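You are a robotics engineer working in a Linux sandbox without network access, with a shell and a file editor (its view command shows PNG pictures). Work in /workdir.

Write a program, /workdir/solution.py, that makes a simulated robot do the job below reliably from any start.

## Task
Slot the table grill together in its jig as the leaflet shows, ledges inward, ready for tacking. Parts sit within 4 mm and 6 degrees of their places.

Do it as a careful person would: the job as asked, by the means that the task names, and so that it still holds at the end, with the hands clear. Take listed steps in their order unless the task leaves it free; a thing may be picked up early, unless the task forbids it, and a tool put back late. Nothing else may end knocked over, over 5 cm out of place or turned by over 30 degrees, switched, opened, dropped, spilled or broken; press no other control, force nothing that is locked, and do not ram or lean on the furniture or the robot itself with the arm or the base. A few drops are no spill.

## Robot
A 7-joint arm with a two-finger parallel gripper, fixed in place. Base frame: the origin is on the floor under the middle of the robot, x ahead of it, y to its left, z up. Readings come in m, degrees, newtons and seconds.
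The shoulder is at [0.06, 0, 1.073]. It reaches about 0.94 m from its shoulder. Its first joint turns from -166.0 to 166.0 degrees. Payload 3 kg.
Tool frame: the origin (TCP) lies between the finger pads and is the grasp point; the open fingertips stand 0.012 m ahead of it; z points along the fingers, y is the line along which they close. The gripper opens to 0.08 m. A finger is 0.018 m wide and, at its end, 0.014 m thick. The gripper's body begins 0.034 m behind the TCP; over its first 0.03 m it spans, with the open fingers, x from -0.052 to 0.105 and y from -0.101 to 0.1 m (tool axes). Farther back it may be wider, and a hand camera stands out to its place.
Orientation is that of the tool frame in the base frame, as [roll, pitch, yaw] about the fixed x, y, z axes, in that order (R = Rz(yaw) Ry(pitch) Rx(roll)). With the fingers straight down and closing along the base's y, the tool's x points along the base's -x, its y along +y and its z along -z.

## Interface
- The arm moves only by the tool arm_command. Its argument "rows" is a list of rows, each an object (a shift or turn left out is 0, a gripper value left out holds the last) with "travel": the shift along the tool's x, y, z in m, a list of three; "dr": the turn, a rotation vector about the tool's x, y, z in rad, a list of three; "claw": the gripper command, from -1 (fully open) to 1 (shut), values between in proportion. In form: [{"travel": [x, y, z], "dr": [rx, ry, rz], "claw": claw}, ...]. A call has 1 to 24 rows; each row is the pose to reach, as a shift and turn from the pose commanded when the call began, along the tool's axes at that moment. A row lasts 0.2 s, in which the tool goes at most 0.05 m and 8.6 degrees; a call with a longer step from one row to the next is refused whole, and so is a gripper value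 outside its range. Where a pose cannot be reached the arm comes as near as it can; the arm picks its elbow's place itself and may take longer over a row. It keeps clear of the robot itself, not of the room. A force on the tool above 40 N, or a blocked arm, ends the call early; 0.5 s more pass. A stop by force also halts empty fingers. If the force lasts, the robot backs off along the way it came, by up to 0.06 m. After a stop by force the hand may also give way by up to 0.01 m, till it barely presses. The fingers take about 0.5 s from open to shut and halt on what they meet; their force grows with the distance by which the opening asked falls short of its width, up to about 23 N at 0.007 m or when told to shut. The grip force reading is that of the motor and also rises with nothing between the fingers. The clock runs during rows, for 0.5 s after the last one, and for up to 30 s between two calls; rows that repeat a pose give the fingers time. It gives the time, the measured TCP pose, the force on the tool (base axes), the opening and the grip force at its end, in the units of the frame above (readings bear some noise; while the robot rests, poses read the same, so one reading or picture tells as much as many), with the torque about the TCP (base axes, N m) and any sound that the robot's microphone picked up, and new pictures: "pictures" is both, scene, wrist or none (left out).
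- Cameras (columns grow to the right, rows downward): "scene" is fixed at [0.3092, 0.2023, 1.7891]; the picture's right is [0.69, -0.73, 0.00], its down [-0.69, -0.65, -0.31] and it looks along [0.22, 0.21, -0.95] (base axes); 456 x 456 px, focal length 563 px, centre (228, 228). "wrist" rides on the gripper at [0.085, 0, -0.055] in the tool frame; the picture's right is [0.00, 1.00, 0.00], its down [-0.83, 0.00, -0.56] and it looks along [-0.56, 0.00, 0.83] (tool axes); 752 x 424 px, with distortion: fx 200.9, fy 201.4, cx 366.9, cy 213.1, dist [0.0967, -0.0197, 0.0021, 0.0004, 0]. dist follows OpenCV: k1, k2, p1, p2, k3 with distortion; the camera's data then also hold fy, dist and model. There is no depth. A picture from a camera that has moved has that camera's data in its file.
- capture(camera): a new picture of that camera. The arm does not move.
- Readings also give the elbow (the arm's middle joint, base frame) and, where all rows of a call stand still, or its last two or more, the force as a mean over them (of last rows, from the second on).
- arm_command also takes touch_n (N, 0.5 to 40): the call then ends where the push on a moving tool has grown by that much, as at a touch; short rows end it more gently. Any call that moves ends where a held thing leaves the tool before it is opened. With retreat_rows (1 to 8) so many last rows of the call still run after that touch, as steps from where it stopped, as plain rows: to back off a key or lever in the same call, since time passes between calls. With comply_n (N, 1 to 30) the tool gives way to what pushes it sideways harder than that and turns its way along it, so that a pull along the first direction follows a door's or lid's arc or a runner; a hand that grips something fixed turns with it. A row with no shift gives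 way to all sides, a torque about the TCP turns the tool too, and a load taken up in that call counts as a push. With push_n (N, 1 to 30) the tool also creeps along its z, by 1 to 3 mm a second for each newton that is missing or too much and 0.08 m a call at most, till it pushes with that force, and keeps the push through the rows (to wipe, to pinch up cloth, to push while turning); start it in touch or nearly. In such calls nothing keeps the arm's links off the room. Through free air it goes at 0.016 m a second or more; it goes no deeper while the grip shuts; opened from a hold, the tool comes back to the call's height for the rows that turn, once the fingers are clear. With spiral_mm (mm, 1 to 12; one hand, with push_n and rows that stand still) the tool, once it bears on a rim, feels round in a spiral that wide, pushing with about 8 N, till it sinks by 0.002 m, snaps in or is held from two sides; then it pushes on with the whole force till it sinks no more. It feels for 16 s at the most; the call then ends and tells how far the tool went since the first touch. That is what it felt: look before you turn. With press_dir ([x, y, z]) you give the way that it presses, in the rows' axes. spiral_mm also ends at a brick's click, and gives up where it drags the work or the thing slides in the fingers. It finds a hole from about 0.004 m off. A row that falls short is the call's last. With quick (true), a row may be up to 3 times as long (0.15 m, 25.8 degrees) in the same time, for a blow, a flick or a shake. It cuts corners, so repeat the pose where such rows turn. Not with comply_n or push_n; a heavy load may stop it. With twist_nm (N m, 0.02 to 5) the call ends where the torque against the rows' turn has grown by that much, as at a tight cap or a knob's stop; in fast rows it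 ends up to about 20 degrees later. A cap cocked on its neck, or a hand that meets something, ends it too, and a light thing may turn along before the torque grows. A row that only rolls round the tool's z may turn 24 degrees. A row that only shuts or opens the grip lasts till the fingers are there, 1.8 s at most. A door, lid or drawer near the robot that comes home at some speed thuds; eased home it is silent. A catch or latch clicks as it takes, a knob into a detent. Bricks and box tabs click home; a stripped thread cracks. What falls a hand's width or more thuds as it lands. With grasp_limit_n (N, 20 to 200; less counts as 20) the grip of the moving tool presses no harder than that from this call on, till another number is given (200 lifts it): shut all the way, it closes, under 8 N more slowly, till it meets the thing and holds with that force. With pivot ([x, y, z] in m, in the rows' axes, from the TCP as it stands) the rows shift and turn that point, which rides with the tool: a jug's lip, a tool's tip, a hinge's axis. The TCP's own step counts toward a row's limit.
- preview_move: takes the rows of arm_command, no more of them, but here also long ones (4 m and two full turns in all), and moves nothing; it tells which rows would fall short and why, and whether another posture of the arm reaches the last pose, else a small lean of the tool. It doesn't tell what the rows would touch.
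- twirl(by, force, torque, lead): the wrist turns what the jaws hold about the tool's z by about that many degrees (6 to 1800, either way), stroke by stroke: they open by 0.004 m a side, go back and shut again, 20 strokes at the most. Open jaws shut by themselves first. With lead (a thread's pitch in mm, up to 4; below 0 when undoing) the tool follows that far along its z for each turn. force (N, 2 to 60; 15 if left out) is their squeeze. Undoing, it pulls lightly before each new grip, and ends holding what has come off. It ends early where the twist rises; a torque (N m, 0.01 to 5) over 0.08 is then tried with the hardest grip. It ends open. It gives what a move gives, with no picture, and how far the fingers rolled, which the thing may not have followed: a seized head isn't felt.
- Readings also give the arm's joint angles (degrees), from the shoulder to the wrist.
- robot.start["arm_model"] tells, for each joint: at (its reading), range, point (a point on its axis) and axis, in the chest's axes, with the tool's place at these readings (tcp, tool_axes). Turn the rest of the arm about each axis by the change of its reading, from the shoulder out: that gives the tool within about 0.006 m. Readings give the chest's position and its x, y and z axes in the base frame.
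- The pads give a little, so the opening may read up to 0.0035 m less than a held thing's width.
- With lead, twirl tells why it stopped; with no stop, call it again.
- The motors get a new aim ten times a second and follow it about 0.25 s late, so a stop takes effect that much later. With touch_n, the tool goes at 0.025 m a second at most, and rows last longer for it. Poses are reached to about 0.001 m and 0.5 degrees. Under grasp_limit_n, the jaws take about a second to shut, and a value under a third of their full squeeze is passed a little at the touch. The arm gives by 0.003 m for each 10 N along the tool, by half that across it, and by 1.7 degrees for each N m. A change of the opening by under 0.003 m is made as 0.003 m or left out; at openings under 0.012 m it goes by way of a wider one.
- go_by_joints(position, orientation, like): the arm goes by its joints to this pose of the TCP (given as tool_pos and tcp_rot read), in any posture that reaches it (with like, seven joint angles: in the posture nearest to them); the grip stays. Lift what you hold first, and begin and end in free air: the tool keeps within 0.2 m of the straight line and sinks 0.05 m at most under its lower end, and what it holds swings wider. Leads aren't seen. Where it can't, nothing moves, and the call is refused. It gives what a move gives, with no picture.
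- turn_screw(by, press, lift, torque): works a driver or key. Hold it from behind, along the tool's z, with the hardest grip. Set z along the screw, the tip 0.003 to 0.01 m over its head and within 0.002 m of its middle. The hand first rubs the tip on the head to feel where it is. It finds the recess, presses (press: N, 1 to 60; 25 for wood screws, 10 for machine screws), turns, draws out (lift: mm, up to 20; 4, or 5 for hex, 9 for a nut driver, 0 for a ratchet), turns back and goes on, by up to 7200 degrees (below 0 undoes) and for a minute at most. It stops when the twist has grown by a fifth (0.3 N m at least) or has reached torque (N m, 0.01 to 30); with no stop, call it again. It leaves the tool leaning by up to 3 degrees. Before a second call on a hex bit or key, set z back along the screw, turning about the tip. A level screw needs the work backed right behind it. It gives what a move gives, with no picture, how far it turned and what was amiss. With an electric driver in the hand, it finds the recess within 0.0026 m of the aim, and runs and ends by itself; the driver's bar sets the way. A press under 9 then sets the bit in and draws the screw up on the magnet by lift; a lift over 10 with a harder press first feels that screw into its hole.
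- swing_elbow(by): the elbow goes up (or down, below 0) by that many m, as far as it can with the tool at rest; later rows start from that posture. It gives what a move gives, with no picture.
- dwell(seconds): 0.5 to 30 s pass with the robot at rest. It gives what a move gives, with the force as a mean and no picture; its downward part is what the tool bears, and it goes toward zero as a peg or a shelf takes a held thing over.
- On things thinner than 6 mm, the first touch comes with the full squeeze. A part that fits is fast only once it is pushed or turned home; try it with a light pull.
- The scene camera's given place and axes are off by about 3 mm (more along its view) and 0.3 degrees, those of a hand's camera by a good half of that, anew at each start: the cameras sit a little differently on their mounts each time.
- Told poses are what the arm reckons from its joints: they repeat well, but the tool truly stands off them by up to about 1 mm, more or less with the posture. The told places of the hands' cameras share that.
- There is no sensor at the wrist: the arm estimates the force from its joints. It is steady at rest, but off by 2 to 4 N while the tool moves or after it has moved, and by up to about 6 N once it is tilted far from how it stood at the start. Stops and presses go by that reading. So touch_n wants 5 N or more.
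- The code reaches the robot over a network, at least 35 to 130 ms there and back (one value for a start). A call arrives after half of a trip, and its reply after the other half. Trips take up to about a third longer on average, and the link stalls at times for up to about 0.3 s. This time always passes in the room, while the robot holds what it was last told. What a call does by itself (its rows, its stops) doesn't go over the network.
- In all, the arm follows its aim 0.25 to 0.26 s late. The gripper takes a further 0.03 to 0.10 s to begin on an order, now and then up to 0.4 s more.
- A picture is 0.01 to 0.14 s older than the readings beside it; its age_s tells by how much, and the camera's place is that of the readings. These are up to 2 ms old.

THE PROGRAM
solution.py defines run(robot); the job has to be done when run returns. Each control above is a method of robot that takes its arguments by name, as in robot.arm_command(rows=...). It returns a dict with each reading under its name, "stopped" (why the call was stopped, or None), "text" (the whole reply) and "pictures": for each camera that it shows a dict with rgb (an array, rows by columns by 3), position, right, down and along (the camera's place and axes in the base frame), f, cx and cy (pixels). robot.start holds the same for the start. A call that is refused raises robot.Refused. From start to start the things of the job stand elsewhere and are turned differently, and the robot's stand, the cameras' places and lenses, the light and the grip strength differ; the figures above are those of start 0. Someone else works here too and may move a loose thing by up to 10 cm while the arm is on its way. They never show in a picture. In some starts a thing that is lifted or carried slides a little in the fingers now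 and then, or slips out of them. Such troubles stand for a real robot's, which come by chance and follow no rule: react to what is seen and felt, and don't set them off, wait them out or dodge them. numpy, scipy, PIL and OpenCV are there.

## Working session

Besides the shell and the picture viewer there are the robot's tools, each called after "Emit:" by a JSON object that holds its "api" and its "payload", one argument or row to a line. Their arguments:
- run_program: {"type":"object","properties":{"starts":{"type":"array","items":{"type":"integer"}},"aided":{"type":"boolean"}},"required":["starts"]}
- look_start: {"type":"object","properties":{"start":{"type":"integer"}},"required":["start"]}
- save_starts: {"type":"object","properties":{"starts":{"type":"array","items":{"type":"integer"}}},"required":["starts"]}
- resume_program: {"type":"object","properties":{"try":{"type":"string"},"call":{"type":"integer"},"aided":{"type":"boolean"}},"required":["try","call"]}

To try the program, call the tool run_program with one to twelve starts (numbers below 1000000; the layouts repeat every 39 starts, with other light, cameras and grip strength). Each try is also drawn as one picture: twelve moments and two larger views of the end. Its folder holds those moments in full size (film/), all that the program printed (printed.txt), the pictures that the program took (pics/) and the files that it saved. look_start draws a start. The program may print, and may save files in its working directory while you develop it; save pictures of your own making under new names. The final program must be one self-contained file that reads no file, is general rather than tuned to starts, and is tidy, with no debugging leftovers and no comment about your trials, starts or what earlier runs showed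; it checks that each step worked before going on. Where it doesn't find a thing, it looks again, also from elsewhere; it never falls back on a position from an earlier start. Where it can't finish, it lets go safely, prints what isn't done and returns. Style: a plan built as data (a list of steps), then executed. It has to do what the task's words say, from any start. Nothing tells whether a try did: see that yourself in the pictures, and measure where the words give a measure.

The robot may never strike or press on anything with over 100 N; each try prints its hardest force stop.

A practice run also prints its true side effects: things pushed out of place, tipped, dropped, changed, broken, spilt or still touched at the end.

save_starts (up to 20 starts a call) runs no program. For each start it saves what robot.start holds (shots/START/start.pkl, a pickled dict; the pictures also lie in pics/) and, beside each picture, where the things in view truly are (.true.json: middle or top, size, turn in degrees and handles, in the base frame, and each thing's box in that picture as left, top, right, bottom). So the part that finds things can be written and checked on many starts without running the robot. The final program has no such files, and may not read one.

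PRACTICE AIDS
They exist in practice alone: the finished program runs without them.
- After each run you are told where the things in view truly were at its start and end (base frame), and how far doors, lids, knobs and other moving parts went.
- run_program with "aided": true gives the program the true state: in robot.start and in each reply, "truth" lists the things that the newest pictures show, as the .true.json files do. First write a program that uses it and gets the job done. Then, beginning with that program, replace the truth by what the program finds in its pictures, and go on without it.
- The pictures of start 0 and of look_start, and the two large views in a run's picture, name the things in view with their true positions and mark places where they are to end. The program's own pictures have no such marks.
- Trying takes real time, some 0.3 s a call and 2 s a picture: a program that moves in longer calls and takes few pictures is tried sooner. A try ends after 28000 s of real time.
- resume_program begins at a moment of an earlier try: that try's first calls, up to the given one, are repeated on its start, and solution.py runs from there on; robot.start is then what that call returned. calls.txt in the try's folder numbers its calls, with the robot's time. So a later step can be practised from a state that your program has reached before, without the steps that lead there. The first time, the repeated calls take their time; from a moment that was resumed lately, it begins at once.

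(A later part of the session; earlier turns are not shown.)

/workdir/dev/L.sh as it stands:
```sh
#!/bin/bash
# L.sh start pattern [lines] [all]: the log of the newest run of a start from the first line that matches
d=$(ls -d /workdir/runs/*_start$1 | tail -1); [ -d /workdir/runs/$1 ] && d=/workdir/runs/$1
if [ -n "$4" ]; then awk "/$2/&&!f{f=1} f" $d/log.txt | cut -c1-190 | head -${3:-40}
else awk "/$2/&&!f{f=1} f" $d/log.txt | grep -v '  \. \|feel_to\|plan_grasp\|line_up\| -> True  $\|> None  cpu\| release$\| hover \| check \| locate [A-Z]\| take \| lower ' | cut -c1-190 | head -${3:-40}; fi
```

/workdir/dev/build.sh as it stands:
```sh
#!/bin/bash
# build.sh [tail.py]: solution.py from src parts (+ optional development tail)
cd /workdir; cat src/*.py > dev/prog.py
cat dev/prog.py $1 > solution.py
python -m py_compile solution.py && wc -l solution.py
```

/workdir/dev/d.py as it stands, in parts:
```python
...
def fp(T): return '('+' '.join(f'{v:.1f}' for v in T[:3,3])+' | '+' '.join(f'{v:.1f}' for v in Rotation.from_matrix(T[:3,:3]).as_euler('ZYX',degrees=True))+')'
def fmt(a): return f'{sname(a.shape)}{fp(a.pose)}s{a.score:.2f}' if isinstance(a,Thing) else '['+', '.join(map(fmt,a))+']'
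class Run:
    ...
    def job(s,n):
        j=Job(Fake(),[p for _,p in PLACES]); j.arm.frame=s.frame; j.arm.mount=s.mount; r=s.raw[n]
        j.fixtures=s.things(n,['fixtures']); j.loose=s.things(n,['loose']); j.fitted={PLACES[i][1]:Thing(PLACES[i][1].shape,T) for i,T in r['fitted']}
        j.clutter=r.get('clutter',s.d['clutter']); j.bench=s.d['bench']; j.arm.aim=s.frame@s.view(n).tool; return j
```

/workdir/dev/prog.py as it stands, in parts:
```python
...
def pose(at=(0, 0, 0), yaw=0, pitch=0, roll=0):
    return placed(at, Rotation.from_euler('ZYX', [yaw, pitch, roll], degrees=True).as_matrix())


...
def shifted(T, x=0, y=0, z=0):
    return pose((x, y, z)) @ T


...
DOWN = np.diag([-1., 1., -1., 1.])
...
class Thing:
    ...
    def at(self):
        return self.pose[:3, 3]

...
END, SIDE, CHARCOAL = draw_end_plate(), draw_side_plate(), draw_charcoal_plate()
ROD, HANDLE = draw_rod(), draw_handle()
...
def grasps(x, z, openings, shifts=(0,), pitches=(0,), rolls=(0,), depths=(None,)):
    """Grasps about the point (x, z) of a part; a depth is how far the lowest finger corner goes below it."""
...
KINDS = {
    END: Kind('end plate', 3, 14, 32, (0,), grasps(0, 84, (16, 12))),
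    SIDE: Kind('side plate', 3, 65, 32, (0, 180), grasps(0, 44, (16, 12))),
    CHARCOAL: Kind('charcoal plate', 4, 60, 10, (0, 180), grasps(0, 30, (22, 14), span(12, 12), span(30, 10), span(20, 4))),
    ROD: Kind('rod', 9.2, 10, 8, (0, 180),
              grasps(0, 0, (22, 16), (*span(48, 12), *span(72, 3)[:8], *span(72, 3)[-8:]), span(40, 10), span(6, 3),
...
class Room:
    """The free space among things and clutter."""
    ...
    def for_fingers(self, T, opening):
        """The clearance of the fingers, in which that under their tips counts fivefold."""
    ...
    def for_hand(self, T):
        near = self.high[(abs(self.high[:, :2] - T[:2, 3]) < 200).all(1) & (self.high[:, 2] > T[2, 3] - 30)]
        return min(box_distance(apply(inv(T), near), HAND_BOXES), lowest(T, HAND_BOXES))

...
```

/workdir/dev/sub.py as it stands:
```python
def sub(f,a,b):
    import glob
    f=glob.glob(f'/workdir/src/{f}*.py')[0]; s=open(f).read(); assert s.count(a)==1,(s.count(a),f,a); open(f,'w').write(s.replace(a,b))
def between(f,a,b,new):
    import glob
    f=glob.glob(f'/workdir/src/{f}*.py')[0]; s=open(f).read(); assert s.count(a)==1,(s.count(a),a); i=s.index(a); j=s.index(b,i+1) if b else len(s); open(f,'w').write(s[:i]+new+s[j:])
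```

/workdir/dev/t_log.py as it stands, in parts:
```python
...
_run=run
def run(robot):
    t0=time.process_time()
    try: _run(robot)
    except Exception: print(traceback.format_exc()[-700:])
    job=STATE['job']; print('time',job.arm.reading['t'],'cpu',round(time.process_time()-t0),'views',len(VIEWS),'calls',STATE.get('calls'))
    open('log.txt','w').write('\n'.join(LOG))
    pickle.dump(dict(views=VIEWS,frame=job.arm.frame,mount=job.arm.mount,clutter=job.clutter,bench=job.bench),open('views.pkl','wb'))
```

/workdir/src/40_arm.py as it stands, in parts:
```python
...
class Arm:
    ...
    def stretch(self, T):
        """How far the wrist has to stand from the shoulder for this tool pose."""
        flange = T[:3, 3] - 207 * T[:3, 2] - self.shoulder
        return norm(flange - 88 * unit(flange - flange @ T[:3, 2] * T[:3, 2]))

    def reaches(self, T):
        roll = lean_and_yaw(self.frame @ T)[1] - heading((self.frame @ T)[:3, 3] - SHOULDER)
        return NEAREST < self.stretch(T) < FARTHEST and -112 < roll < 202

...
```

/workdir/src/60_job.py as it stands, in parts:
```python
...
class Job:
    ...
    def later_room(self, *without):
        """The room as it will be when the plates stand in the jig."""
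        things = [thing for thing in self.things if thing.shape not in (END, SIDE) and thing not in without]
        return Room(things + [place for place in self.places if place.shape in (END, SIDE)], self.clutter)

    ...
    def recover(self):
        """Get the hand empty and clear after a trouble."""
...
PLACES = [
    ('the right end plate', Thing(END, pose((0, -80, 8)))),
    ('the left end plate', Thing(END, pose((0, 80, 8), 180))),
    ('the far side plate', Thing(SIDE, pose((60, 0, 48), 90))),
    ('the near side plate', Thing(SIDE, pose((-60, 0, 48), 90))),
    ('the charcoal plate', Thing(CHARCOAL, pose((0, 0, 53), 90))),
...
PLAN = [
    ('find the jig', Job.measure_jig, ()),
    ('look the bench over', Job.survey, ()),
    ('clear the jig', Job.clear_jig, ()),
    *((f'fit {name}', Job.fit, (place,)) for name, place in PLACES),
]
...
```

```bash
cd /workdir && ls runs | tail -30; ls runs/016_start4; cat runs/016_start4/printed.txt; dev/L.sh 4 'fit ROD' 120
```

```text
002_start1
004_start0
005_start0
006_start0
007_start0
008_start0
009_start0
009_start24
009_start35
009_start7
010_start0
011_start0
012_start0
013_start0
014_start1
014_start2
014_start3
015_start1
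015_start2
015_start4
015_start5
016_start4
016_start5
calls.txt
film
film.png
log.txt
pics
printed.txt
solution.py
views.pkl
fit rod 5: the part slipped out of the fingers
fit the left handle: there is no room to grasp the handle
fit the left handle: there is no room to grasp the handle
The grill is slotted together.
time 666.6 cpu 180 views 80 calls 288
 304.6 c133 fit ROD(0.0 -56.0 109.0 | 0.0 0.0 0.0)s0.00
 316.3 c135    look 37 tool(-126.0 -140.0 144.8 | -0.1 0.0 -0.0) gap 79.8
 319.0 c137    look 38 tool(-126.8 -249.8 145.0 | -0.1 -0.0 -0.0) gap 79.8
 319.0 c137   locate -> ROD(-124.8 -194.3 20.1 | -0.2 0.0 -0.0)s0.00  cpu 4
 319.0 c137   pick ROD(-124.8 -194.3 20.1 | -0.2 0.0 -0.0)s0.00 G(0.0 0.0 1.3 | 0.0 0.0 0.0) o22 c0.0
 329.4 c141  put ROD(0.0 -56.0 109.0 | 0.0 0.0 0.0)s0.00 10 False
 333.8 c143     look 39 tool(-1.6 -56.1 133.5 | -0.1 -0.5 -0.0) gap 9.1
 333.8 c143    read_grip -> None ROD(0.2 -0.0 1.3 | -180.0 -0.2 -180.0)s0.00 true-seen [-1.7  0.4  0.6] tilt 1 
 342.1 c149   look 40 tool(-0.4 -56.4 170.4 | -0.1 -0.4 -0.0) gap 79.8
 342.1 c149   inspect ROD(0.0 -56.0 109.0 | 0.0 0.0 0.0)s0.00 [v40] -> ROD(-0.0 -55.9 109.0 | -0.7 -0.0 0.0)s0.98 OK 
 342.1 c149 fit ROD(0.0 -28.0 109.0 | 0.0 0.0 0.0)s0.00
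 351.9 c151    look 41 tool(-125.5 -178.3 145.0 | -0.1 -0.4 0.1) gap 79.8
 354.6 c153    look 42 tool(-126.2 -288.7 144.4 | -0.2 -0.4 0.1) gap 79.8
 354.6 c153   locate -> ROD(-125.3 -233.6 19.7 | -0.1 0.1 0.0)s1.00  cpu 4
 354.6 c153   pick ROD(-125.3 -233.6 19.7 | -0.1 0.1 0.0)s1.00 G(0.0 -0.1 2.6 | 0.0 0.0 3.0) o22 c0.6
 365.2 c157  put ROD(0.0 -28.0 109.0 | 0.0 0.0 0.0)s0.00 10 False
 369.7 c159     look 43 tool(-1.3 -28.2 134.8 | -0.2 -0.1 0.0) gap 9.1
 369.7 c159    read_grip -> None ROD(0.2 -0.0 2.8 | 180.0 0.1 180.0)s0.00 true-seen [-0.8  0.1  0.4] tilt 2 
 378.6 c166   look 44 tool(-0.3 -27.8 169.7 | -0.2 -0.0 0.0) gap 79.8
 378.6 c166   inspect ROD(0.0 -28.0 109.0 | 0.0 0.0 0.0)s0.00 [v44] -> ROD(0.2 -27.7 109.0 | -0.3 -0.0 0.0)s0.98 OK 
 378.6 c166 fit ROD(0.0 0.0 109.0 | 0.0 0.0 0.0)s0.00
 387.9 c168    look 45 tool(-125.3 -218.9 144.7 | -0.2 -0.0 0.1) gap 79.8
 390.7 c170    look 46 tool(-126.2 -328.3 145.1 | -0.1 -0.0 0.1) gap 79.8
 390.7 c170   locate -> ROD(-125.3 -273.4 20.2 | -0.1 -0.0 0.0)s1.00  cpu 4
 390.7 c170   pick ROD(-125.3 -273.4 20.2 | -0.1 -0.0 0.0)s1.00 G(24.0 0.3 6.6 | 0.0 0.0 -3.0) o22 c1.9
 401.1 c173  put ROD(0.0 0.0 109.0 | 0.0 0.0 0.0)s0.00 10 False
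 406.1 c175     look 47 tool(22.3 -0.2 138.5 | -0.2 -0.4 0.2) gap 9.1
 406.1 c175    read_grip -> None ROD(23.0 0.0 6.6 | 180.0 0.0 180.0)s0.00 true-seen [-0.   0.3  0.2] tilt 6 
 409.2 c177        STOP stopped in row 8: touch tool(22.6 -0.5 115.8 | -0.2 -0.3 0.1) F [2.2, 0.7, 0.2] gap 9.1 []
 414.2 c181   look 48 tool(0.3 0.3 170.0 | 0.3 0.3 0.0) gap 80.1
 414.2 c181   inspect ROD(0.0 0.0 109.0 | 0.0 0.0 0.0)s0.00 [v48] -> ROD(-1.5 0.5 109.0 | -0.5 -0.0 0.0)s0.98 OK 
 414.2 c181 fit ROD(0.0 28.0 109.0 | 0.0 0.0 0.0)s0.00
 423.7 c183    look 49 tool(-296.7 28.7 146.1 | 0.1 20.2 -0.1) gap 80.1
 426.5 c185    look 50 tool(-186.6 27.9 145.7 | 0.2 0.1 -0.0) gap 80.1
 426.5 c185   locate -> ROD(-242.3 29.0 6.9 | 89.3 -0.2 0.0)s1.00  cpu 4
 426.5 c185   pick ROD(-242.3 29.0 6.9 | 89.3 -0.2 0.0)s1.00 G(0.0 -0.5 9.2 | 0.0 0.0 3.0) o22 c2.5
 440.1 c190  put ROD(0.0 28.0 109.0 | 0.0 0.0 0.0)s0.00 10 False
 445.4 c192     look 51 tool(-0.5 27.9 139.0 | 0.2 0.2 0.1) gap 9.1
 445.4 c192    read_grip -> None ROD(0.8 0.0 7.0 | 180.0 0.2 180.0)s0.00 true-seen [-1.5 -0.2  2.3] tilt 2 
 448.4 c194        STOP stopped in row 8: touch tool(1.0 27.6 118.4 | 0.2 0.2 0.1) F [2.2, 0.9, 0.0] gap 9.1 []
 453.6 c198   look 52 tool(0.3 28.7 169.5 | -0.2 0.1 -0.2) gap 79.8
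 453.6 c198   inspect ROD(0.0 28.0 109.0 | 0.0 0.0 0.0)s0.00 [v52] -> ROD(0.5 27.9 109.0 | -0.2 -0.0 0.0)s0.97 OK 
 453.6 c198 fit ROD(0.0 56.0 109.0 | 0.0 0.0 0.0)s0.00
 463.7 c201    look 53 tool(-141.3 -316.8 144.8 | -0.2 0.1 -0.1) gap 79.8
 466.4 c203    look 54 tool(-140.6 -426.5 144.4 | -0.2 0.1 -0.2) gap 79.8
 466.4 c203   locate -> ROD(-142.3 -370.7 7.3 | 0.7 -1.0 -0.0)s1.00  cpu 3
 466.4 c203   pick ROD(-142.3 -370.7 7.3 | 0.7 -1.0 -0.0)s1.00 G(73.4 0.4 8.0 | 0.0 10.0 -3.0) o22 c7.7
 479.3 c207  put ROD(0.0 56.0 109.0 | 0.0 0.0 0.0)s0.00 10 False
 484.1 c208       STOP stopped in row 19: the held thing left the tool tool(32.1 -69.4 163.7 | 0.2 9.7 -0.9) F [0.3, 0.4, 0.0] gap 0.0 []
 484.1 c208  put !! Slipped the part slipped out of the fingers
 484.1 c208 fit !! Slipped the part slipped out of the fingers
 484.1 c208 recover
 484.1 c208  survey
 487.6 c210   look 55 tool(30.1 -289.5 190.1 | 0.0 10.1 -0.1) gap 80.1
 490.9 c212   look 56 tool(-139.9 -330.2 190.4 | 0.0 10.1 -0.0) gap 80.1
 494.4 c214   look 57 tool(-150.4 -89.9 190.1 | 0.0 10.1 -0.0) gap 80.1
 497.9 c216   look 58 tool(-149.9 160.5 190.3 | 0.0 10.1 -0.1) gap 80.1
 500.8 c218   look 59 tool(-10.8 200.5 190.1 | 0.0 10.1 -0.2) gap 80.1
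 504.9 c220   look 60 tool(59.3 -129.9 190.3 | 0.0 10.1 -0.1) gap 80.1
 507.9 c222   look 61 tool(60.1 60.2 190.2 | 0.0 10.1 -0.1) gap 80.1
 510.6 c224   look 62 tool(-39.9 60.0 189.9 | 0.0 10.1 -0.1) gap 80.1
 513.5 c226   look 63 tool(-39.8 -80.3 189.9 | 0.0 10.1 -0.1) gap 80.1
 513.5 c226   take_stock [v55, v56, v57, v58, v59, v60, v61, v62, v63] -> None 
              JIG(0.0 0.0 0.0 | 0.0 0.0 0.0)s0.00
              ROD_RACK(-125.4 -234.9 0.4 | 0.0 0.2 0.0)s0.46
              PLATE_RACK(-20.1 160.0 6.8 | -0.0 0.1 0.1)s0.00
              PLATE_RACK(-19.9 202.6 6.8 | 0.3 0.2 -0.3)s0.00
              PLATE_RACK(-19.8 296.8 6.9 | 0.0 -0.1 0.0)s0.00
              PLATE_RACK(-19.8 253.9 7.3 | -179.9 -0.2 -0.3)s0.00
              END(0.0 -80.0 8.0 | 0.0 0.0 0.0)s0.00
              END(0.0 80.0 8.0 | 180.0 0.0 0.0)s0.00
              SIDE(60.4 0.2 48.3 | 90.1 -0.1 -0.1)s0.73
              SIDE(-60.1 -0.2 48.5 | 90.0 -0.1 0.1)s0.75
              CHARCOAL(0.4 -0.9 52.7 | 89.7 -0.6 0.2)s0.55
              ROD(-0.0 -55.9 109.0 | -0.7 -0.0 0.0)s0.98
              ROD(0.2 -27.7 109.0 | -0.3 -0.0 0.0)s0.98
              ROD(-1.5 0.5 109.0 | -0.5 -0.0 0.0)s0.98
              ROD(0.5 27.9 109.0 | -0.2 -0.0 0.0)s0.97
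              ROD(6.4 -177.5 6.0 | 150.1 -0.8 0.0)s1.00
              HANDLE(-167.5 95.7 0.7 | -111.8 -0.1 -0.2)s0.50
              HANDLE(-167.4 -83.6 0.7 | -105.0 -0.3 0.1)s0.30 cpu 21
 535.1 c227 fit ROD(0.0 56.0 109.0 | 0.0 0.0 0.0)s0.00
 540.0 c229    look 64 tool(-21.3 -224.7 145.0 | 0.0 -0.3 0.1) gap 80.1
 542.7 c231    look 65 tool(33.9 -129.8 145.2 | 0.1 -0.3 0.1) gap 80.1
 542.7 c231   locate -> ROD(4.1 -176.3 6.7 | 150.0 -0.1 0.0)s1.00  cpu 3
 542.7 c231   pick ROD(4.1 -176.3 6.7 | 150.0 -0.1 0.0)s1.00 G(-37.6 0.0 9.3 | 0.0 -10.0 0.0) o22 c3.2
 559.0 c236  put ROD(0.0 56.0 109.0 | 0.0 0.0 0.0)s0.00 10 False
 568.1 c239     look 66 tool(-37.0 56.6 139.4 | -0.0 -10.2 0.2) gap 9.1
 568.1 c239    read_grip -> None ROD(-34.8 0.0 13.7 | -180.0 -10.0 -180.0)s0.00 true-seen [-0.9  0.   1.6] tilt 19 
 571.8 c242        STOP stopped in row 8: touch tool(-36.8 55.4 118.0 | -0.0 -10.1 0.2) F [1.6, -1.3, 1.0] gap 9.1 []
 576.7 c246   look 67 tool(-0.3 56.4 169.6 | 0.1 -0.0 -0.2) gap 80.1
 576.7 c246   inspect ROD(0.0 56.0 109.0 | 0.0 0.0 0.0)s0.00 [v67] -> ROD(0.5 55.6 109.0 | -0.1 -0.0 -0.0)s0.98 OK 
 576.7 c246 fit HANDLE(0.0 -80.0 89.0 | -90.0 0.0 0.0)s0.00
 580.7 c248    look 68 tool(-114.4 -97.4 146.0 | 0.1 -0.0 -0.1) gap 80.1
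 583.4 c250    look 69 tool(-220.4 -69.1 145.4 | 0.1 -0.0 -0.1) gap 80.1
 583.4 c250   locate -> HANDLE(-168.3 -83.1 0.1 | -105.2 -0.0 -0.0)s0.30  
 583.4 c250   pick HANDLE(-168.3 -83.1 0.1 | -105.2 -0.0 -0.0)s0.30 G(19.5 0.0 14.5 | 0.0 10.0 0.0) o40 c0.7
 594.0 c253  put HANDLE(0.0 -80.0 89.0 | -90.0 0.0 0.0)s0.00 24 False
 598.5 c255     look 70 tool(0.2 -99.1 143.9 | -90.0 9.8 0.0) gap 25.2
 598.5 c255    read_grip -> None HANDLE(16.2 0.1 18.2 | 180.0 10.2 179.9)s0.72 true-seen [0.5 1.  1.4] tilt 0 
 608.7 c261   look 71 tool(-44.6 -79.1 170.1 | -89.9 0.0 -0.1) gap 79.8
 608.7 c261   inspect HANDLE(0.0 -80.0 89.0 | -90.0 0.0 0.0)s0.00 [v71] -> HANDLE(0.6 -79.7 89.1 | -90.2 2.6 -0.1)s0.60 OK 
 608.7 c261 fit HANDLE(0.0 80.0 89.0 | 90.0 0.0 0.0)s0.00
 614.2 c263    look 72 tool(-116.1 75.5 144.5 | 0.1 -0.1 -0.1) gap 79.8
 617.0 c265    look 73 tool(-218.4 116.1 144.8 | 0.1 -0.0 -0.1) gap 79.8
 617.0 c265   locate -> HANDLE(-166.9 95.4 -0.1 | -112.0 0.0 0.1)s0.50  
 617.0 c265 fit !! Trouble there is no room to grasp the handle
 617.0 c265 recover
 619.8 c266 fit HANDLE(0.0 80.0 89.0 | 90.0 0.0 0.0)s0.00
 622.9 c268    look 74 tool(-115.5 75.1 144.9 | 0.1 -0.1 -0.1) gap 79.8
 625.6 c270    look 75 tool(-217.6 115.7 144.8 | 0.1 -0.1 -0.1) gap 79.8
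 625.6 c270   locate -> HANDLE(-166.6 95.4 -0.2 | -111.5 0.0 0.1)s0.50  
 625.6 c270 fit !! Trouble there is no room to grasp the handle
 625.6 c270 recover
 628.2 c271 fit HANDLE(0.0 80.0 89.0 | 90.0 0.0 0.0)s0.00
 631.3 c273    look 76 tool(-115.7 75.8 144.8 | 0.1 -0.1 -0.2) gap 79.8
 634.0 c275    look 77 tool(-217.4 115.4 144.6 | 0.1 -0.0 -0.1) gap 79.8
 634.0 c275   locate -> HANDLE(-167.1 95.5 0.0 | -112.3 -0.0 -0.0)s0.50  
 634.0 c275   pick HANDLE(-167.1 95.5 0.0 | -112.3 -0.0 -0.0)s0.50 G(19.5 0.0 14.5 | 180.0 -10.0 0.0) o40 c0.8
 645.7 c279  put HANDLE(0.0 80.0 89.0 | 90.0 0.0 0.0)s0.00 24 False
```

View /workdir/runs/016_start4/film.png

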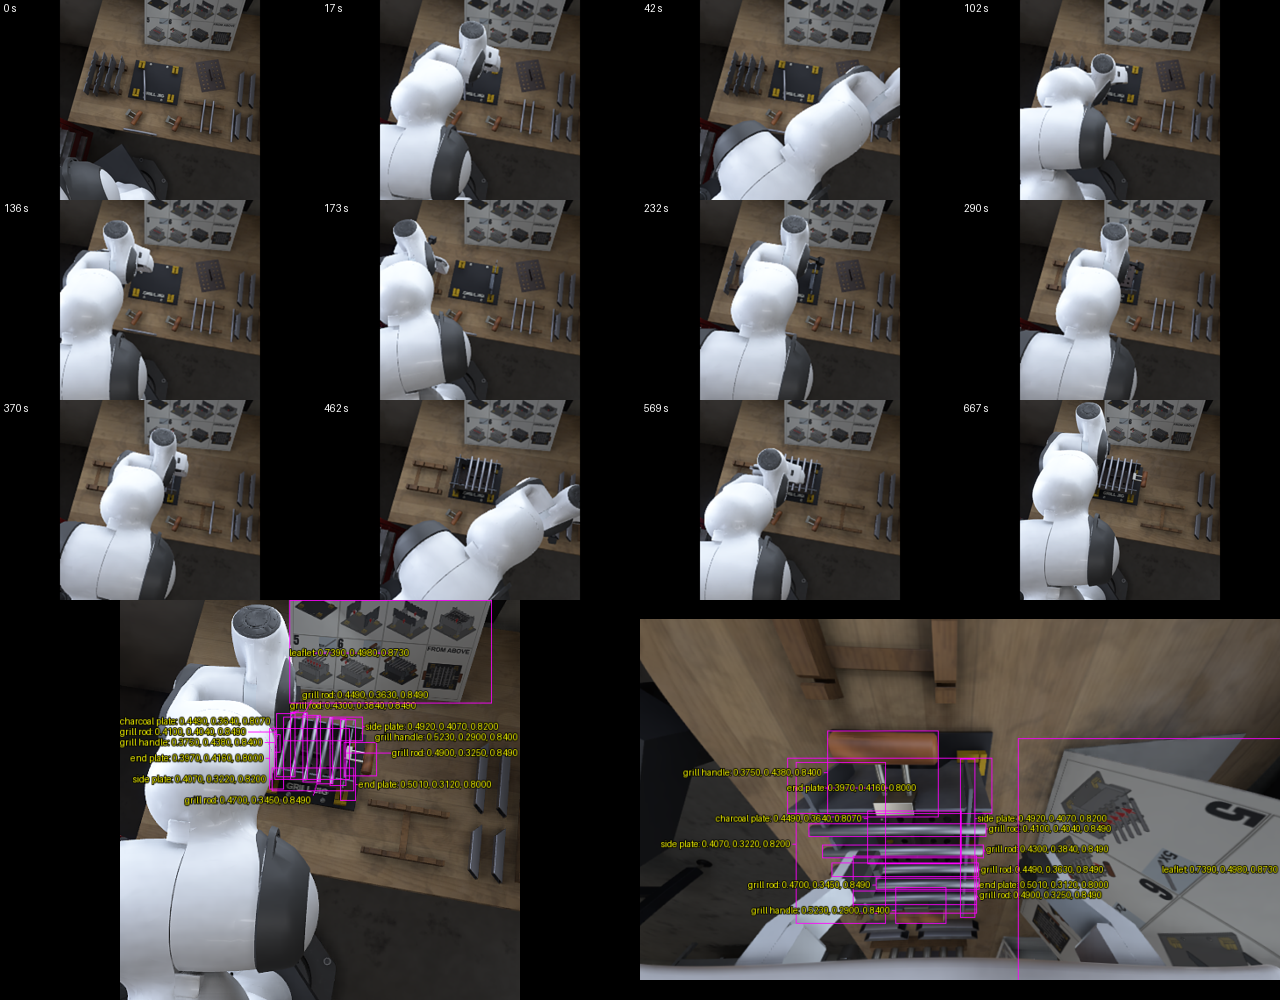

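```bash
cd /workdir/dev && cat > x.py <<'E'
from d import *
r=Run('016_start4'); j=r.job(74)
part=[p for p in j.loose if p.shape is HANDLE][0]; print(fmt(part), j.arm.shoulder)
room=j.room(part)
for g in KINDS[HANDLE].grasps[:24]:
    T=part.pose@g.pose
    print(fp(g.pose@DOWN),g.opening,[j.arm.reaches(shifted(T,z=z)) for z in (0,40)],round(j.arm.stretch(T)),round(room.for_fingers(T,g.opening),1),round(room.for_hand(T),1))
c=j.clutter; print(c[norm(c[:,:2]-part.at[:2],axis=1)<110])
E
python x.py
```

```text
HANDLE(-166.9 95.4 -0.1 | -112.0 0.0 0.1)s0.00 [-531.61   18.9   332.58]
(19.5 0.0 14.5 | 0.0 0.0 0.0) 40 [np.False_, np.False_] 296 10.3 -2.8
(19.5 0.0 14.5 | 180.0 0.0 0.0) 40 [np.True_, np.True_] 296 10.3 -2.8
(19.5 0.0 14.5 | 0.0 -10.0 0.0) 40 [np.False_, np.False_] 313 3.5 -5.8
(19.5 0.0 14.5 | 0.0 10.0 0.0) 40 [np.False_, np.False_] 284 3.4 1.2
(19.5 0.0 14.5 | 180.0 -10.0 0.0) 40 [np.True_, np.True_] 284 3.4 1.2
(19.5 0.0 14.5 | 180.0 10.0 0.0) 40 [np.True_, np.True_] 313 3.5 -5.8
(19.5 0.0 14.5 | 0.0 0.0 4.0) 40 [np.False_, np.False_] 287 -1.6 3.6
(19.5 0.0 14.5 | 0.0 0.0 -4.0) 40 [np.False_, np.False_] 306 -1.3 -8.3
(19.5 0.0 14.5 | 180.0 0.0 4.0) 40 [np.True_, np.True_] 306 -1.3 -8.3
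(19.5 0.0 14.5 | 180.0 0.0 -4.0) 40 [np.True_, np.True_] 287 -1.6 3.6
(19.5 0.0 14.5 | 0.0 0.0 0.0) 32 [np.False_, np.False_] 296 10.3 -2.8
(19.5 0.0 14.5 | 180.0 0.0 0.0) 32 [np.True_, np.True_] 296 10.3 -2.8
(19.5 0.0 14.5 | -0.0 -10.0 4.0) 40 [np.False_, np.False_] 303 -8.2 -5.8
(19.5 0.0 14.5 | 0.0 -10.0 -4.0) 40 [np.False_, np.False_] 323 -7.9 -9.7
(19.5 0.0 14.5 | 0.0 10.0 4.0) 40 [np.False_, np.False_] 276 -8.3 5.3
(19.5 0.0 14.5 | -0.0 10.0 -4.0) 40 [np.False_, np.False_] 293 -7.9 0.3
(19.5 0.0 14.5 | 180.0 -10.0 4.0) 40 [np.True_, np.True_] 293 -7.9 0.3
(19.5 0.0 14.5 | 180.0 -10.0 -4.0) 40 [np.True_, np.True_] 276 -8.3 5.3
(19.5 0.0 14.5 | 180.0 10.0 4.0) 40 [np.True_, np.True_] 323 -7.9 -9.7
(19.5 0.0 14.5 | 180.0 10.0 -4.0) 40 [np.True_, np.True_] 303 -8.2 -5.8
(19.5 0.0 14.5 | 0.0 -10.0 0.0) 32 [np.False_, np.False_] 313 3.5 -5.8
(19.5 0.0 14.5 | 0.0 10.0 0.0) 32 [np.False_, np.False_] 284 3.5 1.2
(19.5 0.0 14.5 | 180.0 -10.0 0.0) 32 [np.True_, np.True_] 284 3.5 1.2
(19.5 0.0 14.5 | 180.0 10.0 0.0) 32 [np.True_, np.True_] 313 3.5 -5.8
[]
```

```bash
cd /workdir/dev && cat > e.py <<'E'
from sub import *
sub('60',"""        return Room(things + [place for place in self.places if place.shape in (END, SIDE)], self.clutter)""",
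"""        return Room(things + [place for place in self.places if place.shape in (END, SIDE, ROD)], self.clutter)""")
between('60',"def run(robot):",None,'''def run(robot):
    job = Job(robot, [place for _, place in PLACES])
    for index, (name, action, arguments) in enumerate(PLAN):
        for attempt in range(5):
            try:
                if attempt:
                    job.recover()
                action(job, *arguments)
                break
            except Trouble as trouble:
                print(f'{name}: {trouble}')
        else:
            print('Not done:', ', '.join(step[0] for step in PLAN[index:]))
            return
    print('The grill is slotted together.')
''')
E
python e.py && cd .. && dev/build.sh dev/t_log.py
```

```text
1602 solution.py
```

Emit:
{"api": "run_program", "payload": {
  "starts": [6,7,8,9,10,11,12,13],
  "aided": true
}}

```text
start 6: the program ran to its end; ended at 627 s after 286 calls; force stops 0; side effects: none; picture: runs/017_start6/film.png
truly, at the start (base frame, m): end plate middle [0.358, 0.639, 0.798], turned 45.0 degrees; side plate middle [0.296, 0.701, 0.778], turned 45.0 degrees; grill handle middle [0.317, 0.441, 0.752], turned 135.0 degrees; end plate middle [0.388, 0.609, 0.798], turned 45.0 degrees; side plate middle [0.326, 0.671, 0.778], turned 45.0 degrees; grill handle middle [0.419, 0.358, 0.752], turned 164.0 degrees; charcoal plate middle [0.719, 0.382, 0.754], turned 127.0 degrees; grill rod middle [0.538, 0.552, 0.753], turned 145.0 degrees; grill rod middle [0.569, 0.279, 0.76], turned 45.0 degrees; grill rod middle [0.505, 0.185, 0.745], turned 135.0 degrees; grill rod middle [0.626, 0.223, 0.76], turned 45.0 degrees; grill rod middle [0.641, 0.145, 0.745], turned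 -136.0 degrees
truly, at the end (base frame, m): end plate middle [0.468, 0.558, 0.801], turned -135.0 degrees; side plate middle [0.477, 0.463, 0.82], turned -45.0 degrees; grill handle middle [0.446, 0.58, 0.84], turned 135.0 degrees; end plate middle [0.572, 0.453, 0.8], turned 45.0 degrees; side plate middle [0.562, 0.548, 0.82], turned 135.0 degrees; grill handle middle [0.594, 0.431, 0.84], turned -45.0 degrees; charcoal plate middle [0.52, 0.505, 0.807], turned -45.0 degrees; grill rod middle [0.54, 0.486, 0.849], turned 45.0 degrees; grill rod middle [0.56, 0.466, 0.849], turned 45.0 degrees; grill rod middle [0.501, 0.526, 0.849], turned 45.0 degrees; grill rod middle [0.521, 0.506, 0.849], turned 45.0 degrees; grill rod middle [0.481, 0.546, 0.849], turned -135.0 degrees; leaflet middle [0.698, 0.733, 0.873], turned -52.0 degrees
The grill is slotted together.
time 627.2 cpu 135 views 72 calls 285

start 7: the program ran to its end; ended at 111 s after 39 calls; force stops 0; side effects: grill rod2 is still touched; picture: runs/017_start7/film.png
truly, at the start (base frame, m): end plate middle [0.322, 0.604, 0.798], turned 45.0 degrees; side plate middle [0.26, 0.666, 0.778], turned 45.0 degrees; grill handle middle [0.288, 0.427, 0.752], turned 135.0 degrees; end plate middle [0.353, 0.573, 0.798], turned 45.0 degrees; side plate middle [0.291, 0.636, 0.778], turned 45.0 degrees; grill handle middle [0.441, 0.279, 0.752], turned -170.0 degrees; charcoal plate middle [0.684, 0.349, 0.754], turned 45.0 degrees; grill rod middle [0.75, 0.229, 0.745], turned -146.0 degrees; grill rod middle [0.6, 0.153, 0.748], turned 117.0 degrees; grill rod middle [0.592, 0.436, 0.753], turned 15.0 degrees; grill rod middle [0.497, 0.473, 0.753], turned 55.0 degrees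; grill rod middle [0.704, 0.11, 0.745], turned -135.0 degrees; short mitred tube middle [0.663, 0.094, 0.75], turned 45.0 degrees; leaflet middle [0.725, 0.644, 0.873], turned -52.0 degrees; long mitred tube middle [0.786, 0.218, 0.75], turned 45.0 degrees
truly, at the end (base frame, m): end plate middle [0.322, 0.604, 0.798], turned 45.0 degrees; side plate middle [0.26, 0.666, 0.778], turned 45.0 degrees; grill handle middle [0.288, 0.427, 0.752], turned 135.0 degrees; end plate middle [0.353, 0.573, 0.798], turned 45.0 degrees; side plate middle [0.291, 0.636, 0.778], turned 45.0 degrees; grill handle middle [0.441, 0.279, 0.752], turned -170.0 degrees; charcoal plate middle [0.684, 0.349, 0.754], turned 45.0 degrees; grill rod middle [0.75, 0.229, 0.745], turned -146.0 degrees; grill rod middle [0.6, 0.153, 0.748], turned 117.0 degrees; grill rod middle [0.592, 0.437, 0.753], turned 15.0 degrees; grill rod middle [0.497, 0.473, 0.753], turned 55.0 degrees; grill rod middle [0.704, 0.11, 0.745], turned -135.0 degrees; leaflet middle [0.725, 0.644, 0.873], turned -52.0 degrees; long mitred tube middle [0.786, 0.218, 0.75], turned 45.0 degrees; long mitred tube middle [0.823, 0.181, 0.75], turned 45.0 degrees; short mitred tube middle [0.663, 0.094, 0.75], turned 45.0 degrees
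clear the jig: there is no place to lay the rod aside
clear the jig: there is no place to lay the rod aside
clear the jig: there is no place to lay the rod aside
clear the jig: there is no place to lay the rod aside
clear the jig: there is no place to lay the rod aside
Not done: clear the jig, fit the right end plate, fit the left end plate, fit the far side plate, fit the near side plate, fit the charcoal plate, fit rod 1, fit rod 2, fit rod 3, fit rod 4, fit rod 5, fit the right handle, fit the left handle
time 111.4 cpu 81 views 17 calls 38

start 8: the program ran to its end; ended at 164 s after 54 calls; force stops 0; side effects: grill rod1 is still touched; picture: runs/017_start8/film.png
truly, at the start (base frame, m): end plate middle [0.705, 0.099, 0.798], turned 0.0 degrees; side plate middle [0.705, 0.187, 0.778], turned 0.0 degrees; grill handle middle [0.568, -0.057, 0.752], turned 162.0 degrees; end plate middle [0.705, 0.056, 0.798], turned 0.0 degrees; side plate middle [0.705, 0.144, 0.778], turned 0.0 degrees; grill handle middle [0.541, 0.07, 0.752], turned 127.0 degrees; charcoal plate middle [0.828, -0.369, 0.754], turned -87.0 degrees; grill rod middle [0.729, -0.374, 0.745], turned -95.0 degrees; grill rod middle [0.883, -0.137, 0.745], turned -51.0 degrees; grill rod middle [0.6, -0.345, 0.76], turned 0.0 degrees; grill rod middle [0.534, -0.172, 0.745], turned 49.0 degrees; grill rod middle [0.715, -0.201, 0.753], turned 53.0 degrees; top tool cabinet drawer middle [0.15, 0.441, 0.872], slid to 0.0 (shut 0.0, open 0.375)
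truly, at the end (base frame, m): end plate middle [0.705, 0.099, 0.798], turned 0.0 degrees; side plate middle [0.705, 0.187, 0.778], turned 0.0 degrees; grill handle middle [0.568, -0.057, 0.752], turned 162.0 degrees; end plate middle [0.705, 0.056, 0.798], turned 0.0 degrees; grill handle middle [0.541, 0.07, 0.752], turned 127.0 degrees; charcoal plate middle [0.828, -0.369, 0.754], turned -87.0 degrees; grill rod middle [0.729, -0.374, 0.745], turned -95.0 degrees; grill rod middle [0.884, -0.136, 0.745], turned -52.0 degrees; grill rod middle [0.6, -0.345, 0.76], turned 0.0 degrees; grill rod middle [0.534, -0.172, 0.745], turned 49.0 degrees; grill rod middle [0.601, -0.305, 0.76], turned 0.0 degrees; leaflet middle [1.028, -0.132, 0.873], turned -88.0 degrees; long mitred tube middle [0.76, -0.502, 0.75], turned 0.0 degrees
truly, parts that move: top tool cabinet drawer slides from 0 (shut) to 375 (open) mm: 0 at the start, 0 to 0 on the way, 0 at the end
clear the jig: there is no place to lay the rod aside
clear the jig: there is no place to lay the rod aside
clear the jig: there is no place to lay the rod aside
clear the jig: there is no place to lay the rod aside
clear the jig: there is no place to lay the rod aside
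Not done: clear the jig, fit the right end plate, fit the left end plate, fit the far side plate, fit the near side plate, fit the charcoal plate, fit rod 1, fit rod 2, fit rod 3, fit rod 4, fit rod 5, fit the right handle, fit the left handle
time 164.4 cpu 96 views 19 calls 53

start 9: the program ran to its end; ended at 745 s after 333 calls; force stops 1, the hardest at 40 N; side effects: none; picture: runs/017_start9/film.png
truly, at the start (base frame, m): end plate middle [0.358, 0.568, 0.798], turned 45.0 degrees; side plate middle [0.296, 0.631, 0.778], turned 45.0 degrees; grill handle middle [0.357, 0.355, 0.752], turned -42.0 degrees; end plate middle [0.388, 0.538, 0.798], turned 45.0 degrees; side plate middle [0.326, 0.6, 0.778], turned 45.0 degrees; grill handle middle [0.45, 0.239, 0.752], turned 178.0 degrees; charcoal plate middle [0.758, 0.356, 0.754], turned -37.0 degrees; grill rod middle [0.496, 0.391, 0.753], turned 66.0 degrees; grill rod middle [0.569, 0.209, 0.76], turned 45.0 degrees; grill rod middle [0.598, 0.18, 0.76], turned 45.0 degrees; grill rod middle [0.717, 0.252, 0.745], turned 147.0 degrees; grill rod middle [0.64, 0.068, 0.745], turned -140.0 degrees
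truly, at the end (base frame, m): end plate middle [0.467, 0.487, 0.801], turned -135.0 degrees; side plate middle [0.477, 0.392, 0.82], turned 135.0 degrees; grill handle middle [0.594, 0.36, 0.84], turned -45.0 degrees; end plate middle [0.572, 0.382, 0.801], turned 45.0 degrees; side plate middle [0.562, 0.477, 0.82], turned 135.0 degrees; grill handle middle [0.446, 0.509, 0.84], turned 135.0 degrees; charcoal plate middle [0.519, 0.434, 0.807], turned 135.0 degrees; grill rod middle [0.56, 0.395, 0.849], turned 45.0 degrees; grill rod middle [0.54, 0.415, 0.849], turned 45.0 degrees; grill rod middle [0.521, 0.435, 0.849], turned 45.0 degrees; grill rod middle [0.501, 0.454, 0.849], turned 45.0 degrees; grill rod middle [0.479, 0.474, 0.849], turned -135.0 degrees; leaflet middle [0.745, 0.639, 0.873], turned -48.0 degrees
clear the jig: the part slipped out of the fingers
fit rod 1: the part slipped out of the fingers
fit rod 4: the fingers missed the rod
The grill is slotted together.
time 745.2 cpu 193 views 92 calls 332

start 10: the program ran to its end; ended at 525 s after 211 calls; force stops 0; side effects: none; picture: runs/017_start10/film.png
truly, at the start (base frame, m): end plate middle [0.322, 0.604, 0.798], turned 45.0 degrees; side plate middle [0.26, 0.666, 0.778], turned 45.0 degrees; grill handle middle [0.227, 0.495, 0.752], turned 133.0 degrees; end plate middle [0.353, 0.573, 0.798], turned 45.0 degrees; side plate middle [0.291, 0.636, 0.778], turned 45.0 degrees; grill handle middle [0.378, 0.317, 0.752], turned -46.0 degrees; charcoal plate middle [0.69, 0.353, 0.754], turned 145.0 degrees; grill rod middle [0.517, 0.511, 0.756], turned -84.0 degrees; grill rod middle [0.534, 0.244, 0.76], turned 45.0 degrees; grill rod middle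 [0.405, 0.437, 0.758], turned 163.0 degrees; grill rod middle [0.639, 0.099, 0.745], turned 48.0 degrees; grill rod middle [0.629, 0.143, 0.745], turned 45.0 degrees; short mitred tube middle [0.651, 0.084, 0.75], turned 46.0 degrees; short mitred tube middle [0.699, 0.057, 0.75], turned 45.0 degrees; locating peg middle [0.721, -0.007, 0.772], turned -45.0 degrees; locating peg middle [0.755, 0.027, 0.772], turned -45.0 degrees
truly, at the end (base frame, m): end plate middle [0.432, 0.523, 0.8], turned -135.0 degrees; side plate middle [0.26, 0.666, 0.778], turned 45.0 degrees; grill handle middle [0.227, 0.495, 0.752], turned 133.0 degrees; end plate middle [0.537, 0.418, 0.8], turned 45.0 degrees; side plate middle [0.526, 0.513, 0.82], turned 135.0 degrees; grill handle middle [0.378, 0.317, 0.752], turned -46.0 degrees; charcoal plate middle [0.69, 0.353, 0.754], turned 145.0 degrees; grill rod middle [0.506, 0.273, 0.76], turned -135.0 degrees; grill rod middle [0.534, 0.244, 0.76], turned 45.0 degrees; grill rod middle [0.563, 0.217, 0.76], turned 45.0 degrees; grill rod middle [0.639, 0.099, 0.745], turned 48.0 degrees; grill rod middle [0.629, 0.143, 0.745], turned 45.0 degrees; leaflet middle [0.782, 0.595, 0.873], turned -43.0 degrees; long mitred tube middle [0.786, 0.218, 0.75], turned 45.0 degrees; short mitred tube middle [0.651, 0.084, 0.75], turned 46.0 degrees; long mitred tube middle [0.823, 0.181, 0.75], turned 45.0 degrees
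fit the near side plate: no side plate was found
fit the near side plate: no side plate was found
fit the near side plate: no side plate was found
fit the near side plate: no side plate was found
fit the near side plate: no side plate was found
Not done: fit the near side plate, fit the charcoal plate, fit rod 1, fit rod 2, fit rod 3, fit rod 4, fit rod 5, fit the right handle, fit the left handle
time 524.9 cpu 218 views 77 calls 210

start 11: the program ran to its end; ended at 301 s after 135 calls; force stops 3, the hardest at 50 N; side effects: none; picture: runs/017_start11/film.png
truly, at the start (base frame, m): end plate middle [0.287, 0.568, 0.798], turned 45.0 degrees; side plate middle [0.225, 0.631, 0.778], turned 45.0 degrees; grill handle middle [0.186, 0.442, 0.752], turned 108.0 degrees; end plate middle [0.318, 0.538, 0.798], turned 45.0 degrees; side plate middle [0.255, 0.6, 0.778], turned 45.0 degrees; grill handle middle [0.371, 0.248, 0.752], turned 25.0 degrees; charcoal plate middle [0.69, 0.267, 0.754], turned -142.0 degrees; grill rod middle [0.272, 0.347, 0.745], turned 83.0 degrees; grill rod middle [0.499, 0.209, 0.76], turned 45.0 degrees; grill rod middle [0.513, 0.404, 0.753], turned 174.0 degrees; grill rod middle [0.549, 0.148, 0.76], turned 45.0 degrees; grill rod middle [0.583, 0.124, 0.76], turned 45.0 degrees; short mitred tube middle [0.627, 0.059, 0.75], turned 45.0 degrees; short mitred tube middle [0.664, 0.022, 0.75], turned 45.0 degrees; locating peg middle [0.72, -0.008, 0.772], turned -45.0 degrees
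truly, at the end (base frame, m): end plate middle [0.292, 0.577, 0.798], turned 45.0 degrees; side plate middle [0.225, 0.631, 0.778], turned 45.0 degrees; grill handle middle [0.186, 0.442, 0.752], turned 108.0 degrees; end plate middle [0.318, 0.538, 0.798], turned 45.0 degrees; side plate middle [0.255, 0.601, 0.779], turned 45.0 degrees; grill handle middle [0.371, 0.248, 0.752], turned 25.0 degrees; charcoal plate middle [0.69, 0.267, 0.754], turned -142.0 degrees; grill rod middle [0.272, 0.347, 0.745], turned 83.0 degrees; grill rod middle [0.499, 0.209, 0.76], turned 45.0 degrees; grill rod middle [0.527, 0.181, 0.76], turned 45.0 degrees; grill rod middle [0.549, 0.148, 0.76], turned 45.0 degrees; grill rod middle [0.583, 0.124, 0.76], turned 45.0 degrees; long mitred tube middle [0.751, 0.182, 0.75], turned 45.0 degrees; short mitred tube middle [0.627, 0.059, 0.75], turned 45.0 degrees; leaflet middle [0.647, 0.68, 0.873], turned -43.0 degrees; long mitred tube middle [0.788, 0.146, 0.75], turned 45.0 degrees
fit the right end plate: the end plate is not where it was
fit the right end plate: the arm was stopped (stopped in row 8: the force on the tool passed its limit at 50 N (the readings are from after the stop); the commanded pose is now the measured one)
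fit the right end plate: the arm was stopped (stopped in row 8: the force on the tool passed its limit at 47 N (the readings are from after the stop); the commanded pose is now the measured one)
fit the right end plate: the part slipped out of the fingers
fit the right end plate: no end plate was found
Not done: fit the right end plate, fit the left end plate, fit the far side plate, fit the near side plate, fit the charcoal plate, fit rod 1, fit rod 2, fit rod 3, fit rod 4, fit rod 5, fit the right handle, fit the left handle
time 300.9 cpu 126 views 45 calls 134

start 12: the program ran to its end; ended at 185 s after 56 calls; force stops 1, the hardest at 40 N; side effects: grill rod0 is still touched; picture: runs/017_start12/film.png
truly, at the start (base frame, m): end plate middle [0.287, 0.568, 0.798], turned 45.0 degrees; side plate middle [0.225, 0.631, 0.778], turned 45.0 degrees; grill handle middle [0.26, 0.381, 0.752], turned 28.0 degrees; end plate middle [0.318, 0.538, 0.798], turned 45.0 degrees; side plate middle [0.255, 0.6, 0.778], turned 45.0 degrees; grill handle middle [0.383, 0.263, 0.752], turned 47.0 degrees; charcoal plate middle [0.651, 0.271, 0.754], turned -49.0 degrees; grill rod middle [0.559, 0.354, 0.745], turned 40.0 degrees; grill rod middle [0.673, 0.397, 0.745], turned -53.0 degrees; grill rod middle [0.445, 0.383, 0.753], turned -161.0 degrees; grill rod middle [0.555, 0.152, 0.76], turned 45.0 degrees; grill rod middle [0.597, 0.105, 0.745], turned 40.0 degrees; short mitred tube middle [0.627, 0.059, 0.75], turned 45.0 degrees; short mitred tube middle [0.664, 0.022, 0.75], turned 45.0 degrees; locating peg middle [0.686, -0.042, 0.772], turned -45.0 degrees; locating peg middle [0.72, -0.008, 0.772], turned -45.0 degrees
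truly, at the end (base frame, m): end plate middle [0.287, 0.568, 0.798], turned 45.0 degrees; side plate middle [0.225, 0.631, 0.778], turned 45.0 degrees; grill handle middle [0.26, 0.381, 0.752], turned 28.0 degrees; end plate middle [0.318, 0.538, 0.798], turned 45.0 degrees; side plate middle [0.255, 0.6, 0.778], turned 45.0 degrees; charcoal plate middle [0.651, 0.271, 0.754], turned -49.0 degrees; grill rod middle [0.56, 0.355, 0.745], turned 40.0 degrees; grill rod middle [0.673, 0.397, 0.745], turned -53.0 degrees; grill rod middle [0.528, 0.181, 0.76], turned 45.0 degrees; grill rod middle [0.555, 0.152, 0.76], turned 45.0 degrees; grill rod middle [0.597, 0.105, 0.745], turned 40.0 degrees; leaflet middle [0.648, 0.615, 0.873], turned -43.0 degrees; long mitred tube middle [0.751, 0.182, 0.75], turned 45.0 degrees; long mitred tube middle [0.788, 0.146, 0.75], turned 45.0 degrees; short mitred tube middle [0.627, 0.059, 0.75], turned 45.0 degrees; short mitred tube middle [0.664, 0.022, 0.75], turned 45.0 degrees
clear the jig: there is no place to lay the rod aside
clear the jig: there is no place to lay the rod aside
clear the jig: there is no place to lay the rod aside
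clear the jig: there is no place to lay the rod aside
clear the jig: there is no place to lay the rod aside
Not done: clear the jig, fit the right end plate, fit the left end plate, fit the far side plate, fit the near side plate, fit the charcoal plate, fit rod 1, fit rod 2, fit rod 3, fit rod 4, fit rod 5, fit the right handle, fit the left handle
time 185.1 cpu 133 views 19 calls 55

start 13: the program ran to its end; ended at 789 s after 352 calls; force stops 0; side effects: none; picture: runs/017_start13/film.png
truly, at the start (base frame, m): end plate middle [0.705, 0.149, 0.798], turned 0.0 degrees; side plate middle [0.705, 0.237, 0.778], turned 0.0 degrees; grill handle middle [0.543, -0.008, 0.752], turned 64.0 degrees; end plate middle [0.705, 0.106, 0.798], turned 0.0 degrees; side plate middle [0.705, 0.194, 0.778], turned 0.0 degrees; grill handle middle [0.557, -0.137, 0.752], turned 71.0 degrees; charcoal plate middle [0.813, -0.277, 0.754], turned -162.0 degrees; grill rod middle [0.809, -0.079, 0.753], turned -176.0 degrees; grill rod middle [0.842, -0.019, 0.751], turned 163.0 degrees; grill rod middle [0.6, -0.295, 0.76], turned 0.0 degrees; grill rod middle [0.6, -0.335, 0.76], turned 0.0 degrees; grill rod middle [0.627, -0.402, 0.745], turned -13.0 degrees; job card middle [0.31, 0.47, 0.96], turned 0.0 degrees; top tool cabinet drawer middle [0.15, 0.491, 0.872], slid to 0.0 (shut 0.0, open 0.375); second tool cabinet drawer middle [0.15, 0.491, 0.779], slid to 0.0 (shut 0.0, open 0.375); third tool cabinet drawer middle [0.15, 0.491, 0.685], slid to 0.0 (shut 0.0, open 0.375)
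truly, at the end (base frame, m): end plate middle [0.725, 0.014, 0.801], turned -180.0 degrees; side plate middle [0.664, -0.06, 0.82], turned 90.0 degrees; grill handle middle [0.725, 0.045, 0.84], turned 90.0 degrees; end plate middle [0.725, -0.134, 0.801], turned 0.0 degrees; side plate middle [0.784, -0.06, 0.82], turned 90.0 degrees; grill handle middle [0.725, -0.165, 0.84], turned -90.0 degrees; charcoal plate middle [0.724, -0.058, 0.807], turned -90.0 degrees; grill rod middle [0.725, -0.088, 0.849], turned -180.0 degrees; grill rod middle [0.726, -0.116, 0.849], turned 0.0 degrees; grill rod middle [0.725, -0.06, 0.849], turned 0.0 degrees; grill rod middle [0.724, -0.032, 0.849], turned 0.0 degrees; grill rod middle [0.725, -0.004, 0.849], turned 0.0 degrees; leaflet middle [1.046, -0.106, 0.873], turned -92.0 degrees
truly, parts that move: top tool cabinet drawer slides from 0 (shut) to 375 (open) mm: 0 at the start, 0 to 0 on the way, 0 at the end; second tool cabinet drawer slides from 0 (shut) to 375 (open) mm: 0 at the start, 0 to 0 on the way, 0 at the end; third tool cabinet drawer slides from 0 (shut) to 375 (open) mm: 0 at the start, 0 to 0 on the way, 0 at the end
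fit the left end plate: the part slipped out of the fingers
fit the right handle: the part slipped out of the fingers
fit the left handle: the handle is not where it was
The grill is slotted together.
time 788.7 cpu 197 views 101 calls 351
```

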